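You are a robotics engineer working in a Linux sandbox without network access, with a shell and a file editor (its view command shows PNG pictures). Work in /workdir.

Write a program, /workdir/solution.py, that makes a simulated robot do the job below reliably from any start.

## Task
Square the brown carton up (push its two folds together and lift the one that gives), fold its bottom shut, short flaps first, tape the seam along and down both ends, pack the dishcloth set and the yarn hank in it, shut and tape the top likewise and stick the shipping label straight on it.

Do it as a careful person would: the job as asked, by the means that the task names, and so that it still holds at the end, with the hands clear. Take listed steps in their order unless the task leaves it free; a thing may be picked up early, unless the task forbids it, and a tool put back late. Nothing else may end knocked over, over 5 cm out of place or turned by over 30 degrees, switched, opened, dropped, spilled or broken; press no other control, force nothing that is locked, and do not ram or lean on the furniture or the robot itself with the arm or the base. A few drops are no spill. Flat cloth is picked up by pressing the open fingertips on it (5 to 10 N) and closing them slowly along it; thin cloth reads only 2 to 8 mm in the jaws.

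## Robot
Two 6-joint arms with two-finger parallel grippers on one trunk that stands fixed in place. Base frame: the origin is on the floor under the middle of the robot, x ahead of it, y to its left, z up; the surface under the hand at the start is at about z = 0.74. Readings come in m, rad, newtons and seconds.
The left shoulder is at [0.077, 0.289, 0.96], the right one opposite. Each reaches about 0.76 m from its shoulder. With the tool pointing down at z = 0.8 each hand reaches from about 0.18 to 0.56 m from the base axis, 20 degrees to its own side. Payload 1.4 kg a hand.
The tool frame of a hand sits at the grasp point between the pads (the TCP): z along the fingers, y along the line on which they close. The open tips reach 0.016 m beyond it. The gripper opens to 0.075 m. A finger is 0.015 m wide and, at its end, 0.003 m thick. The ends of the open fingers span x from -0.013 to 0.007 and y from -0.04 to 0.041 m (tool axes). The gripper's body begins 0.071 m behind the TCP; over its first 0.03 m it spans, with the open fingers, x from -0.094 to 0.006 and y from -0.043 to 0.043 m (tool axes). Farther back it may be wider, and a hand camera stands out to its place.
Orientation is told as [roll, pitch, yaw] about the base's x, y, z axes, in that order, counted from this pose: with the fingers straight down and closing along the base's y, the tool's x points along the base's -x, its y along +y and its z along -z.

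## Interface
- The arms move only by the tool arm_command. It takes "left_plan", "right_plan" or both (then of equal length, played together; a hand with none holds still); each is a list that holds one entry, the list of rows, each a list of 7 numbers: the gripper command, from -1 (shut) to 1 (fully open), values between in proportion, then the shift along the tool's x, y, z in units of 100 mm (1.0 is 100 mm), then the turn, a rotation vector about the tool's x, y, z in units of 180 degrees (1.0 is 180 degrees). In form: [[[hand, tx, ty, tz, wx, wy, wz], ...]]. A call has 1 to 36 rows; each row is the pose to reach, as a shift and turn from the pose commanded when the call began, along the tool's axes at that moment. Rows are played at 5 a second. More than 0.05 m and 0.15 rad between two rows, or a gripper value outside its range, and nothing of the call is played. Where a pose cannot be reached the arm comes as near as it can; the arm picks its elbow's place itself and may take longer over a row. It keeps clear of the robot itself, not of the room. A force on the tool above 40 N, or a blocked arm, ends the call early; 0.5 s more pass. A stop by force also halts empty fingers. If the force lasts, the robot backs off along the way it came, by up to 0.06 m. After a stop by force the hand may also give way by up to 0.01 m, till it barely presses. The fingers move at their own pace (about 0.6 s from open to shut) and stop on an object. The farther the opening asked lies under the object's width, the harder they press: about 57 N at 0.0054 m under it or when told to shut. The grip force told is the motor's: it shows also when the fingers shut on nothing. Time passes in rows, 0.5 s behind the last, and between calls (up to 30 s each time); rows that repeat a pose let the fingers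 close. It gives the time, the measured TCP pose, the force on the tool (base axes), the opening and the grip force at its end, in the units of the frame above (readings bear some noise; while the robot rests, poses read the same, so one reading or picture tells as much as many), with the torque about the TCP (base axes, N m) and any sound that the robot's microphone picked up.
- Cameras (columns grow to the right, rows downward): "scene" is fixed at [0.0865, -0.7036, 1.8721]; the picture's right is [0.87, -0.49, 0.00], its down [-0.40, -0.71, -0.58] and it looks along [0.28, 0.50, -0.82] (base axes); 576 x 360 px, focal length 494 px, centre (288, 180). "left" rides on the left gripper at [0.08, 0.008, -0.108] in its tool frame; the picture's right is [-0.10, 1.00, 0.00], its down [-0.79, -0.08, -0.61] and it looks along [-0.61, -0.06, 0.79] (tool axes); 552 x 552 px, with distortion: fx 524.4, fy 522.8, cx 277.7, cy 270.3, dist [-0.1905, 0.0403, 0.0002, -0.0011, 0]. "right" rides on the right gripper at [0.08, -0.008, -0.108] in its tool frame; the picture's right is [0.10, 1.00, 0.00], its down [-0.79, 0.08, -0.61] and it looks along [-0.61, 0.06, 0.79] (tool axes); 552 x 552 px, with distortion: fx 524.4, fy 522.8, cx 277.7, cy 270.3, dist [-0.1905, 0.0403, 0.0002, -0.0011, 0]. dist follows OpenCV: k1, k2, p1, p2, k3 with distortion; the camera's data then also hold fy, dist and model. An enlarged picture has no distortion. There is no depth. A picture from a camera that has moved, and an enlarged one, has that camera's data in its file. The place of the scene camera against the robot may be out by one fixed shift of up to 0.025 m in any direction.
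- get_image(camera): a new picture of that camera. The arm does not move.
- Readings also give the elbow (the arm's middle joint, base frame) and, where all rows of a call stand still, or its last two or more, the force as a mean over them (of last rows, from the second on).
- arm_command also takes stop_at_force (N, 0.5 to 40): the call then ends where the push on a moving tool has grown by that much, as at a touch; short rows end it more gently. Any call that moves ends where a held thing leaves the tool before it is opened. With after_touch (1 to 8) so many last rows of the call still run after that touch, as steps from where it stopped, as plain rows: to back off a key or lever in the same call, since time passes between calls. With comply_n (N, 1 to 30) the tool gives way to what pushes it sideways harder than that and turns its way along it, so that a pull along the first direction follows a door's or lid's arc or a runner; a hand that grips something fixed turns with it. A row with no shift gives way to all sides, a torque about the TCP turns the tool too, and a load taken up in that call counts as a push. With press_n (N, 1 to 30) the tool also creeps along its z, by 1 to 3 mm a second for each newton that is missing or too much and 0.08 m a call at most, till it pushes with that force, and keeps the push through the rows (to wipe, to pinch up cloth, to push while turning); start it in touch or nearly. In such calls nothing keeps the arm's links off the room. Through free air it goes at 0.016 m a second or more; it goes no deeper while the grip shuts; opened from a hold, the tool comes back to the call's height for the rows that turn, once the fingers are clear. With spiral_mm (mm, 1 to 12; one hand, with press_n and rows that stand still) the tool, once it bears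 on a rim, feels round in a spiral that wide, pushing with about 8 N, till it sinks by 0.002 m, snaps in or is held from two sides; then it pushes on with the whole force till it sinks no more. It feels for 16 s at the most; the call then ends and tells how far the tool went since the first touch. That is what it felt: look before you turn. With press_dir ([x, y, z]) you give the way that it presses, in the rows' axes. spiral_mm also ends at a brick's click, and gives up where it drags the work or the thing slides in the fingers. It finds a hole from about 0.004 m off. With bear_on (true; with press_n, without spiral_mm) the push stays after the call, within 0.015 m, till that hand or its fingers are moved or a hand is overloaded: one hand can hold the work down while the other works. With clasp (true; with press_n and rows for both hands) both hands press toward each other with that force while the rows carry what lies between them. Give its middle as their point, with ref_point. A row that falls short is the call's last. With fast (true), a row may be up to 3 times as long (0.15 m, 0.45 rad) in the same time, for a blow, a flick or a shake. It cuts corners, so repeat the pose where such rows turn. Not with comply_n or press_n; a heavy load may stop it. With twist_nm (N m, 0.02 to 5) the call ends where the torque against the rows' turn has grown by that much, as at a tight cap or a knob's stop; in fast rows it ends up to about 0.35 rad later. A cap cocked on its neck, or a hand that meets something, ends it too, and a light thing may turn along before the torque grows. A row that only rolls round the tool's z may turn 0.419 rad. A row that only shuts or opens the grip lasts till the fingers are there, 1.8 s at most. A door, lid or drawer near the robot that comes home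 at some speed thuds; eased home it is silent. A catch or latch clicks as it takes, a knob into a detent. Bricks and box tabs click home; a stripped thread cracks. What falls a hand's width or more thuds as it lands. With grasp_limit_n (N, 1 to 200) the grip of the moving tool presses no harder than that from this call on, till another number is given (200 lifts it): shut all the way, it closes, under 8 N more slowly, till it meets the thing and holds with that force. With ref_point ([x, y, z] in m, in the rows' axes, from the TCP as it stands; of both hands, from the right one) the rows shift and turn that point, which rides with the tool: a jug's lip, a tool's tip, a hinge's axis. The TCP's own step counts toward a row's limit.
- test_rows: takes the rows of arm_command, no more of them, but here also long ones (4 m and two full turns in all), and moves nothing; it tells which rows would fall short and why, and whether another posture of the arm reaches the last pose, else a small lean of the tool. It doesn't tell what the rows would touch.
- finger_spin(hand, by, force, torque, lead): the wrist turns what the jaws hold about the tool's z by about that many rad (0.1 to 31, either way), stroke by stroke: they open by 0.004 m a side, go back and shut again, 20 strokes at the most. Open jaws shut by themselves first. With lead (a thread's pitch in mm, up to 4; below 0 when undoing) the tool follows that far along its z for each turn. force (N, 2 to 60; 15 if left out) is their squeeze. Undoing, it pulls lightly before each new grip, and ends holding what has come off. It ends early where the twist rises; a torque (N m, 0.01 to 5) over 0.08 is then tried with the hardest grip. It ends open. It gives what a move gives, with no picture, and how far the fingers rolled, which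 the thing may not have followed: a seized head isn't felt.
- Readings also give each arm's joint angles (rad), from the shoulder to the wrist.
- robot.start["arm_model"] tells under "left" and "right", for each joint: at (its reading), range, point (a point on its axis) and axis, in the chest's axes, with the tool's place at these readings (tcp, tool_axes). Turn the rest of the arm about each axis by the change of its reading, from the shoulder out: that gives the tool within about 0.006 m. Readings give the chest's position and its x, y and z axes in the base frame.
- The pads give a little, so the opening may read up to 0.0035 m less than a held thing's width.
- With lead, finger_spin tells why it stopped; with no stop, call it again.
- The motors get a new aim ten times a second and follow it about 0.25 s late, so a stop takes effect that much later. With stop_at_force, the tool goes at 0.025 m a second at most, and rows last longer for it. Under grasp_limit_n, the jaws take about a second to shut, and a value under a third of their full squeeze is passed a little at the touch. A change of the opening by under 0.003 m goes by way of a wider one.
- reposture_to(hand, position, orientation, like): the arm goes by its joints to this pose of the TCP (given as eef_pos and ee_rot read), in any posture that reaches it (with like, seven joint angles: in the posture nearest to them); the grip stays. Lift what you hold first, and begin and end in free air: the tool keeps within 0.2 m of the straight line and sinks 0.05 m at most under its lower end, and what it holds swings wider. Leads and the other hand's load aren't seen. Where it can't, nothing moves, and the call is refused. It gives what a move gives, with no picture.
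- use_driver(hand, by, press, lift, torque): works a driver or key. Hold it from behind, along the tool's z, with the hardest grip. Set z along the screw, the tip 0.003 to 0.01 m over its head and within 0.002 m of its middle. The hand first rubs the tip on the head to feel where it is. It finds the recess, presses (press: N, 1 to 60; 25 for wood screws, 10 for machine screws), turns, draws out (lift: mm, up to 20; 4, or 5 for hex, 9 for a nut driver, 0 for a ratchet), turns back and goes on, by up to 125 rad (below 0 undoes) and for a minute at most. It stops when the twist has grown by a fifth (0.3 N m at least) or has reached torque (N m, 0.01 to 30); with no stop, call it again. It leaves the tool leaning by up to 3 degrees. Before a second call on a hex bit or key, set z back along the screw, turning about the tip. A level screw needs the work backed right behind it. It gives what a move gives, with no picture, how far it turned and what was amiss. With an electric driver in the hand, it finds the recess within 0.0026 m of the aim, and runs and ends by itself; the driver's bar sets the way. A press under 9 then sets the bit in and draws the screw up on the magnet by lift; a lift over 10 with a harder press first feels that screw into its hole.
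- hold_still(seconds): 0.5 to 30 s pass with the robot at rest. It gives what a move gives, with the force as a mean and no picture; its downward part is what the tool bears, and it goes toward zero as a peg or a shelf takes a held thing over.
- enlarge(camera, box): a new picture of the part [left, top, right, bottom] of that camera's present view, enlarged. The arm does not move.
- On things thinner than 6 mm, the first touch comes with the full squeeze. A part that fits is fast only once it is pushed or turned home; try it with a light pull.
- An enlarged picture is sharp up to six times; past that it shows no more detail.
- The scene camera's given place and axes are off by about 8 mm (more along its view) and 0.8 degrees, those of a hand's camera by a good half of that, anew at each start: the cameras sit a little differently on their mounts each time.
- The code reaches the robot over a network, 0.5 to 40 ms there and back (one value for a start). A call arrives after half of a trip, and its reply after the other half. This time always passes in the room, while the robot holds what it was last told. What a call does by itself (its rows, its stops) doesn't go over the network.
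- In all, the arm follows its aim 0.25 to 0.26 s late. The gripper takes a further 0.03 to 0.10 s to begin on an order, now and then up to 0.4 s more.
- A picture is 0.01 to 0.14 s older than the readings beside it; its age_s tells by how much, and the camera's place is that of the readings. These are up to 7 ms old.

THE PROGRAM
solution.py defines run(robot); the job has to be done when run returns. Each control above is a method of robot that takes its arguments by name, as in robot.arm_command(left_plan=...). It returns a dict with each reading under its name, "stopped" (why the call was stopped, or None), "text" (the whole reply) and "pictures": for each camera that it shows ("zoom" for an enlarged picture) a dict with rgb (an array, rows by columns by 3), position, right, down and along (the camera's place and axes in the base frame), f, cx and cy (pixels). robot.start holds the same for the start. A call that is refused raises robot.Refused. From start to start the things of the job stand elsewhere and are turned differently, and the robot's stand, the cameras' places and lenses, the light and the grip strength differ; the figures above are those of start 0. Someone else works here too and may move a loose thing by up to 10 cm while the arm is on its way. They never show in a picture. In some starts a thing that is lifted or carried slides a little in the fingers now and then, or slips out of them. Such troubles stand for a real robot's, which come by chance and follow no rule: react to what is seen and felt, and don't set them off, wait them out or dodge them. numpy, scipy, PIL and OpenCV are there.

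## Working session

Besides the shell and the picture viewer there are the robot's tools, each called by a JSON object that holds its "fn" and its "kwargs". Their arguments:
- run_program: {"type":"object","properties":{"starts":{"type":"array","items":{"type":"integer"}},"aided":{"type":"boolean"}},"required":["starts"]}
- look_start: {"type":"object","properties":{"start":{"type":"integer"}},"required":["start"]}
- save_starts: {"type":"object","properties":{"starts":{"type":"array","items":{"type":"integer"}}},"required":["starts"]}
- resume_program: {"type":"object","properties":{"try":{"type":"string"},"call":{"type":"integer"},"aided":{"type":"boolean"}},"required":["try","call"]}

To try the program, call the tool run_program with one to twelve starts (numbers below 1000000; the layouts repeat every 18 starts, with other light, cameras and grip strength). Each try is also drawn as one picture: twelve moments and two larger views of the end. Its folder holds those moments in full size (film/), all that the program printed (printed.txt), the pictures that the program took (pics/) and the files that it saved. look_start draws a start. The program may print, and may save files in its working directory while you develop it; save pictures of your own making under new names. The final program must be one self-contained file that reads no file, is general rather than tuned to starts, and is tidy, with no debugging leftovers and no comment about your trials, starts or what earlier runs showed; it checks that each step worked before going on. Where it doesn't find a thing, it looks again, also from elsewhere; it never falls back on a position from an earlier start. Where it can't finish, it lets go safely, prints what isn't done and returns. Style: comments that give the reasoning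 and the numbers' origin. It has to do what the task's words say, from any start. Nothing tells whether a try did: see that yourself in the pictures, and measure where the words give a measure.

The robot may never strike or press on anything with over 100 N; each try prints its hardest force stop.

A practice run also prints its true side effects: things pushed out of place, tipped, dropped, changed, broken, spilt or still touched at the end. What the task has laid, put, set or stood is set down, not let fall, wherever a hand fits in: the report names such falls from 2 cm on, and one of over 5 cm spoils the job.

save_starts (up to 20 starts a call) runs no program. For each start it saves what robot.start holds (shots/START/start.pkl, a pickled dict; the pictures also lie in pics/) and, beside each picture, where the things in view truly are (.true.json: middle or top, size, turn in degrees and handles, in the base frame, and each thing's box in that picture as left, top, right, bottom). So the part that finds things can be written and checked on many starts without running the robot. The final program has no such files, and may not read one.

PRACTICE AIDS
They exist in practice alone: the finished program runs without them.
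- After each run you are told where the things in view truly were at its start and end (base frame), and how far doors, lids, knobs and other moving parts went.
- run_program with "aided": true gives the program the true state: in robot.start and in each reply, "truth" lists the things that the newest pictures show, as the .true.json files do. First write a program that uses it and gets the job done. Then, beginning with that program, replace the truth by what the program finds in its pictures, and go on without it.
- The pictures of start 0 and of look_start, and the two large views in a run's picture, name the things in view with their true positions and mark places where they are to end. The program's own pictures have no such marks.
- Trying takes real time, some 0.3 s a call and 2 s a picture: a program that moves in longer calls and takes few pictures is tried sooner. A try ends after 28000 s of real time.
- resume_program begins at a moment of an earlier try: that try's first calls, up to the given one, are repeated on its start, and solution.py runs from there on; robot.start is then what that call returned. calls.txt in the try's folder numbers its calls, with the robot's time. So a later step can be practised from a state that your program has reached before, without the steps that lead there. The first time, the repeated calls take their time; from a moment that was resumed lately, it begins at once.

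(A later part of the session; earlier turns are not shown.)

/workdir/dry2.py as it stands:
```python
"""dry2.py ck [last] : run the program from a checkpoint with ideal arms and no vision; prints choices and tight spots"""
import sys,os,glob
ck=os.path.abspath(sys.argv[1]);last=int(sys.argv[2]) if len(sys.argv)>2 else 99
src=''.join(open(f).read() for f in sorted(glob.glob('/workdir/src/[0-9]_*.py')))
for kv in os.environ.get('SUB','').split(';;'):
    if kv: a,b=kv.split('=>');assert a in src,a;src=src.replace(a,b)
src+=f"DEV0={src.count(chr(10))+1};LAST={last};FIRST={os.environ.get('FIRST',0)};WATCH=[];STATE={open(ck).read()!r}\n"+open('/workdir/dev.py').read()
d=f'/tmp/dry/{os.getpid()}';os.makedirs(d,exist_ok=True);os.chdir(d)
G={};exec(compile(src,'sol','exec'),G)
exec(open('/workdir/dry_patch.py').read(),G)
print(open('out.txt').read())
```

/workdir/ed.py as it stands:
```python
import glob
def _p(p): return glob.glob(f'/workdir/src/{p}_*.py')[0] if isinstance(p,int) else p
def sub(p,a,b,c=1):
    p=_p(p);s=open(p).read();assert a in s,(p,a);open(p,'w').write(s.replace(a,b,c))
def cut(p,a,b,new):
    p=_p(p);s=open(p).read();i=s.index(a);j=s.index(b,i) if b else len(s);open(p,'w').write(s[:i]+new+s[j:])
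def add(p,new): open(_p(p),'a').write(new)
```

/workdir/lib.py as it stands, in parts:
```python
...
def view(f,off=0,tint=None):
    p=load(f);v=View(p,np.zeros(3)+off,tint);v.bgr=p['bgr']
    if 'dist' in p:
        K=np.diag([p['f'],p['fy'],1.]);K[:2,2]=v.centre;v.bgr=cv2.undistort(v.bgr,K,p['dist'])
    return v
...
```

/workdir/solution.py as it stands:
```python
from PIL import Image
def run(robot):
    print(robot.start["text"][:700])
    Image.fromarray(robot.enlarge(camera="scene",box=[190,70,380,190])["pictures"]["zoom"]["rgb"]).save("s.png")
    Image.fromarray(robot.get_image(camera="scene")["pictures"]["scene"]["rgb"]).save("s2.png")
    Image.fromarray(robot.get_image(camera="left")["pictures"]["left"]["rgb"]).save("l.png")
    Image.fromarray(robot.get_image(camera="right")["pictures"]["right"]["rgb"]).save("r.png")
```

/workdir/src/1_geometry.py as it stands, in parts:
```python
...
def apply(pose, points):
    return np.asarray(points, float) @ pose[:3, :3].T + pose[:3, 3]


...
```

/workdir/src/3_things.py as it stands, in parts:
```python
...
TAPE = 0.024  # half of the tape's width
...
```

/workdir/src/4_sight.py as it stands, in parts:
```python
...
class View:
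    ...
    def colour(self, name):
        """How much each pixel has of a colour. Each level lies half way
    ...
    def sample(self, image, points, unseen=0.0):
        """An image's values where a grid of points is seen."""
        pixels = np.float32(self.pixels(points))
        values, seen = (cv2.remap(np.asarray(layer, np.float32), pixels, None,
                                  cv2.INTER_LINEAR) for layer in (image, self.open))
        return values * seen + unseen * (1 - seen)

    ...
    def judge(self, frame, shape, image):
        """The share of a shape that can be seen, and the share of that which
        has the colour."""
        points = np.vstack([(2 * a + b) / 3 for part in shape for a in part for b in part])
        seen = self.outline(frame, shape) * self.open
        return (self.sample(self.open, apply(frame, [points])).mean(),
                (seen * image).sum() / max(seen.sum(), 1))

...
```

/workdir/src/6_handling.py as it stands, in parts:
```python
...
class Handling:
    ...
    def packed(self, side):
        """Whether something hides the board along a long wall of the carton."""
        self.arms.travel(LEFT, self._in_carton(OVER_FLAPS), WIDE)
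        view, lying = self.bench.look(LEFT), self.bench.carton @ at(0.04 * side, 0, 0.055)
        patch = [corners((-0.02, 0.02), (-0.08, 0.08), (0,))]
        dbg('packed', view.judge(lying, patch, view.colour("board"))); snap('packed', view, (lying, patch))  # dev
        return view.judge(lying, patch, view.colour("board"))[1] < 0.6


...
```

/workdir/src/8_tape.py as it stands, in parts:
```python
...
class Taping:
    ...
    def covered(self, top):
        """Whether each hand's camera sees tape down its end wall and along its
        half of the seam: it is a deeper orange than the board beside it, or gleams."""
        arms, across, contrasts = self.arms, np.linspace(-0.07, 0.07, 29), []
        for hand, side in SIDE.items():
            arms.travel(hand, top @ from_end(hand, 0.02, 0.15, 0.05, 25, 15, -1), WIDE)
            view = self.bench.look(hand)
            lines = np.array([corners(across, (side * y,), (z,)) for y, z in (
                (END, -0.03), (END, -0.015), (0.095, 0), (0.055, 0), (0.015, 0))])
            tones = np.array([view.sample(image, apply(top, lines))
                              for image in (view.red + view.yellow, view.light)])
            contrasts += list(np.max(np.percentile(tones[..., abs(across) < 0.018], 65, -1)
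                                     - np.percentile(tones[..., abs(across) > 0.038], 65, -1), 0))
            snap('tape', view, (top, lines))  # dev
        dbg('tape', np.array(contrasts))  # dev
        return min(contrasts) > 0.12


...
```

View /workdir/v/a.png

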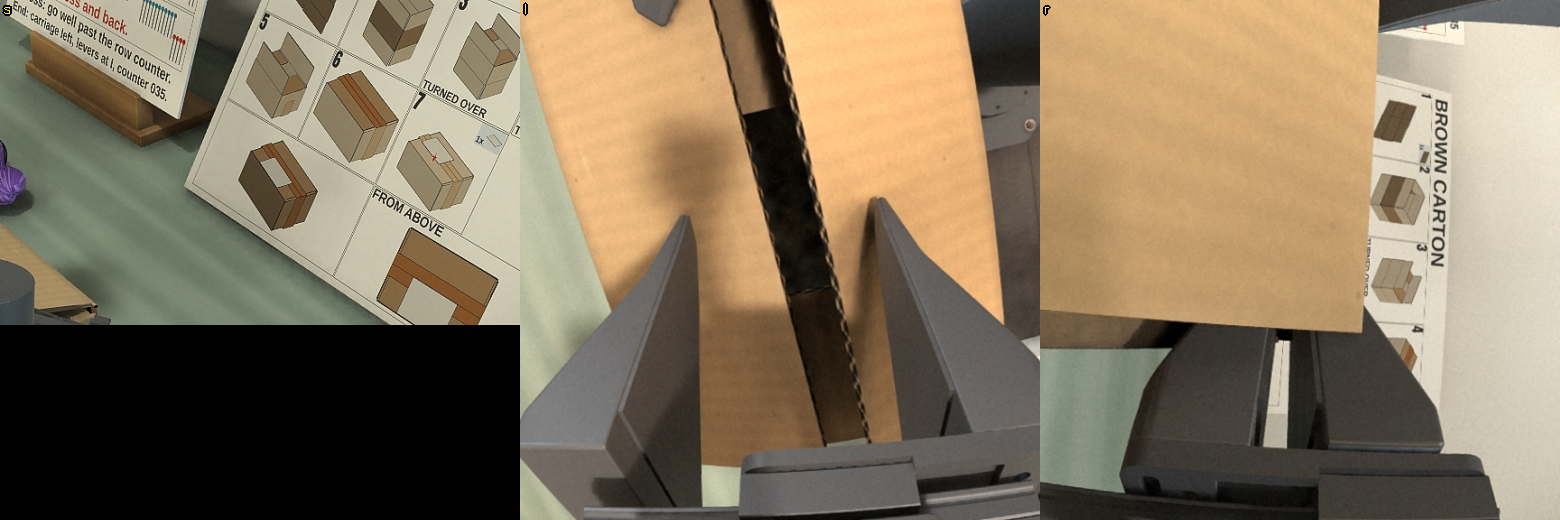

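```bash
cd /workdir && cat > /tmp/e.py <<'EOF'
from ed import *
sub(8,'''            tones = np.array([view.sample(image, apply(top, lines))
                              for image in (view.red + view.yellow, view.light)])
            contrasts += list(np.max(np.percentile(tones[..., abs(across) < 0.018], 65, -1)
                                     - np.percentile(tones[..., abs(across) > 0.038], 65, -1), 0))
''','''            orange = view.sample(view.red + view.yellow, apply(top, lines))
            board = np.percentile(orange[:, abs(across) > TAPE + 0.014], 65, 1, keepdims=True)
            contrasts += list(np.percentile(abs(orange - board)[:, abs(across) < 0.018], 70, 1))
''')
sub(8,"        return min(contrasts) > 0.12","        return min(contrasts) > 0.12  # bare board has under 0.07, tape mostly over 0.3")
sub(6,'''        return view.judge(lying, patch, view.colour("board"))[1] < 0.6''','''        # The hank is slim and its band is board-coloured, so it may only hide half.
        return view.judge(lying, patch, view.colour("board"))[1] < 0.8''')
EOF
python3 /tmp/e.py; cat src/3_things.py; cat build.py; sed -n '/^def run/,$p' dev.py
```

```text
# ---------------------------------------------------------------- the things

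# The carton, as measured. Its frame lies on the table under the middle of its
# walls, with y along its length and pointing to the left.
LONG, BROAD, FLAP, BOARD = 0.22, 0.15, 0.075, 0.0035
END = LONG / 2 + BOARD  # from the middle to an end wall's outer face
SLOT = 0.109  # from the middle to a long flap's end
HINGE = 0.0765  # from the middle to a long flap's hinge
DEEP = 0.101  # a long wall, from hinge to hinge
TUBE = DEEP / 2 + FLAP  # half of the carton with all of its flaps straight
TOP_UP, BOTTOM_UP = 0.103, 0.178  # the height of the face that is being shut
TAPE = 0.024  # half of the tape's width


def tube(angle):
    """The carton on its side, its end walls at an angle to the table: 0 is
    flat, 90 square. Like every shape here, a list of convex parts."""
    lower = corners((-TUBE, TUBE), (-LONG / 2, LONG / 2), (0, BOARD))
    upper = lower + apply(rx(-angle), (0, -BROAD, 0)) + (0, 0, BOARD)
    return [lower, upper] + [
        apply(at(0, way * LONG / 2, BOARD) @ rx(-angle),
              corners((BOARD - TUBE, TUBE - BOARD), (-BROAD, 0), (0, way * BOARD)))
        for way in (-1, 1)]


def lying_shut():
    """The square carton on its side, with its far flaps shut."""
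    parts = [np.minimum(wall, (DEEP / 2, 1, 1)) for wall in tube(90)]
    return parts + [corners((DEEP / 2 + BOARD,), (-SLOT, SLOT), (BOARD, BROAD + BOARD))]


def standing(height, short=0.0, near=0.0, far=0.0):
    """The standing carton with its upper flaps folded in by these angles."""
    floor = corners((-HINGE, HINGE), (-SLOT, SLOT), (0,))
    parts = [floor] if height == TOP_UP else []
    for way, angle in ((-1, near), (1, far)):
        parts += [
            corners((way * (HINGE + 0.002),), (-SLOT, SLOT), (0, height - 0.002)),
            corners((-BROAD / 2, BROAD / 2), (way * END,), (BOARD, height - 0.006)),
            apply(at(way * HINGE, 0, height - 0.001) @ ry(-way * angle),
                  corners((-0.002, 0.002), (-SLOT, SLOT), (0, FLAP))),
            apply(at(0, way * (END - 0.002), height - 0.005) @ rx(way * short),
                  corners((-BROAD / 2, BROAD / 2), (-0.002, 0.002), (0, FLAP)))]
    return parts


def drum(x, y, radius, heights):
    angles = np.linspace(0, 2 * np.pi, 20, endpoint=False)
    return np.array([(x + radius * np.cos(a), y + radius * np.sin(a), z)
                     for a in angles for z in heights])


@dataclass
class Thing:
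    """Something that lies on the table, in a frame on the table."""
    hand: str  # the hand on whose side it is kept
    blocks: tuple  # boxes round it, each as two corners
    looks: tuple  # (colour, shape) pairs
    symmetry: int = 360  # the turn after which it looks the same
    sharp: int = 1  # so many of the looks, the first ones, place it exactly


FLAT, CLOTHS, YARN = "carton", "dishcloth set", "yarn hank"
GUN, LABEL = "tape gun", "label"
# The gun lies on its side plate; its x runs from the handle's middle to the nose.
ROLLER, ROLLER_RADIUS = (0.235, -0.0335, 0.029), 0.012
ROLL, ROLL_RADIUS = (0.13, 0.0255, 0.029), 0.054
# The label's half sizes and height. Its x runs from its free edge into the
# feeder, whose dark top shows on its other three sides.
LABEL_LONG, LABEL_BROAD, LABEL_HIGH = 0.057, 0.038, 0.075
FLAT_HIGH = 0.0125  # the flat carton's upper face
FOLD = -LONG / 2 - BROAD - 0.004  # the flat carton's right fold

THINGS = {
    FLAT: Thing(
        LEFT, [((-TUBE, FOLD, 0), (TUBE, END, FLAT_HIGH))],
        [("board", [np.vstack(tube(2))])]),
    CLOTHS: Thing(
        LEFT, [((-0.095, -0.0275, 0), (0.095, 0.0275, 0.05))],
        [("lime", [drum(0.03, 0, 0.018, (0.05,))]),
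         ("blue", [corners((0.052, 0.066), (-0.016, 0.016), (0.05,))]),
         ("ink", [corners((-0.088, -0.004), (-0.014, 0.014), (0.05,))]),
         ("mint", [corners((-0.095, 0.095), (-0.0275, 0.0275), (0.05,))])], sharp=3),
    YARN: Thing(
        LEFT, [((-0.094, -0.026, 0), (0.094, 0.026, 0.052))],
        [("purple", [apply(at(z=0.026) @ ry(90), drum(0, 0, 0.022, ends))
                     for ends in ((-0.085, -0.022), (0.022, 0.085))])], 180),
    GUN: Thing(
        RIGHT, [((-0.06, -0.012, 0), (0.06, 0.012, 0.045)),
                ((0.06, -0.046, 0), (0.247, 0.08, 0.058))],
        [("red", [corners((-0.06, 0.07), (-0.011, 0.011), (0.015, 0.043))]),
         ("red", [drum(*ROLL[:2], 0.036, (0.055,))])]),
    LABEL: Thing(
        RIGHT, [((-0.036, -0.061, 0), (0.086, 0.061, LABEL_HIGH)),
                ((-LABEL_LONG, -LABEL_BROAD, 0.07), (0, LABEL_BROAD, LABEL_HIGH))],
        [("white", [corners((-LABEL_LONG, LABEL_LONG),
                            (-LABEL_BROAD, LABEL_BROAD), (LABEL_HIGH,))]),
         ("black", [corners(xs, ys, (LABEL_HIGH,)) for xs, ys in (
             ((-0.025, 0.08), (0.043, 0.056)), ((-0.025, 0.08), (-0.056, -0.043)),
             ((0.062, 0.08), (-0.05, 0.05)))])]),
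}


"""build.py final | build.py [last step] [checkpoint file]; lines ending in '# dev' are dropped from the final build"""
import sys,glob,os
src=''.join(open(f).read() for f in sorted(glob.glob('src/[0-9]_*.py')))
if sys.argv[1:]==['final']:
    src=''.join(l for l in src.splitlines(True) if not l.rstrip().endswith('# dev')).rstrip()+'\n'
else:
    last=int(sys.argv[1]) if len(sys.argv)>1 else 99
    src+=f"DEV0={src.count(chr(10))+1};LAST={last};FIRST={os.environ.get('FIRST',0)};WATCH={os.environ.get('W','').split()};STATE={open(sys.argv[2]).read() if len(sys.argv)>2 else None!r}\n"+open('dev.py').read()+(open(os.environ['X']).read() if 'X' in os.environ else '')
compile(src,'solution.py','exec');open('solution.py','w').write(src)
# static check: undefined globals and unknown attributes
import dis,builtins,types,ast,os,numpy,cv2
def walk(c):
    yield c
    for k in c.co_consts:
        if isinstance(k,types.CodeType): yield from walk(k)
top=compile(src,'solution.py','exec');ins=[(c,i) for c in walk(top) for i in dis.get_instructions(c)]
G={i.argval for c,i in ins if i.opname in('STORE_NAME','STORE_GLOBAL')}|set(dir(builtins))|{'__annotations__'}
from scipy.spatial.transform import Rotation
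from scipy.spatial import cKDTree
A=G|{i.argval for c,i in ins if i.opname=='STORE_ATTR'}|{n.target.id for n in ast.walk(ast.parse(src)) if isinstance(n,ast.AnnAssign)}
for o in (numpy,numpy.ndarray,numpy.linalg,numpy.random,numpy.random.Generator,cv2,dict,list,set,str,Rotation,cKDTree): A|=set(dir(o))
A|=set('arm_command reposture_to get_image enlarge hold_still test_rows Refused x fun detectAndCompute pt knnMatch queryIdx trainIdx dump'.split())
N=src.count('\n',0,src.find('DEV0=')) if 'DEV0=' in src else 1e9
for c,i in ins:
    if c.co_firstlineno<N and i.positions.lineno and i.positions.lineno<N and (i.opname in('LOAD_GLOBAL','LOAD_NAME') and i.argval not in G or i.opname in('LOAD_ATTR','LOAD_METHOD') and i.argval not in A): print('UNKNOWN',i.argval,c.co_name,i.positions.lineno)
def run(robot):
    global SPY, JOB
    if STATE:
        n, first, blob = pickle.loads(zlib.decompress(base64.b64decode(STATE))); SPY = Spy(robot, n)
        job = _U(io.BytesIO(blob)).load(); job.arms.reply = robot.start; first = FIRST or first
        for o, k, v in ((job.taping, 'home', at()), (job.taping, 'borrowed', False)): o.__dict__.setdefault(k, v)
    else: SPY = Spy(robot, 0); first = 0; job = Job(SPY)
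    JOB = job
    try:
        for i, (what, step) in enumerate(job.steps()):
            if i < first: continue
            if i > first:
                SPY.hold_still(seconds=.5); f = io.BytesIO(); sc = job.bench.scene; keep = sc.__dict__; rp = job.arms.reply
                sc.__dict__ = {k: v for k, v in keep.items() if k != 'args' and np.size(v) < 99}; job.arms.reply = None; _P(f).dump(job); sc.__dict__ = keep; job.arms.reply = rp
                open(f'ck{i}', 'wb').write(base64.b64encode(zlib.compress(pickle.dumps((SPY.n, i, f.getvalue())))))
            dbg('== STEP', i, what, 't', SPY.t, 'cpu %.0f' % time.process_time())
            if i > LAST: break
            job.attempt(step)
            if i == 0: find_gauge(job)
        dbg('== DONE t', SPY.t, true())
    except Exception as e: dbg('== FAILED', repr(e), true(), '' if isinstance(e, Setback) else traceback.format_exc()[-900:])
    finally: pickle.dump(SPY.log, open('log.pkl', 'wb'))
```

```bash
cd /workdir && python3 build.py && python3 dry2.py runs/067_start33/ck17 18 2>&1 | tail -5 | cut -c1-200
```

```text
UNKNOWN lastindex _play 486
UNKNOWN cost calibration 1030
[544]  choose _best_way:1359 r [0.0, (-0.056, 0.0, -90.0)] spare 0.80 gap 0.029 robot 0.0s
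[555] == STEP 18 pressing the label on t 66.5 cpu 10
[566] == DONE t 87.6 T wall 00
[566] TIGHT 17 lay_label:2353>lay:2107 left spare 0.56  gap -0.017 arm
```

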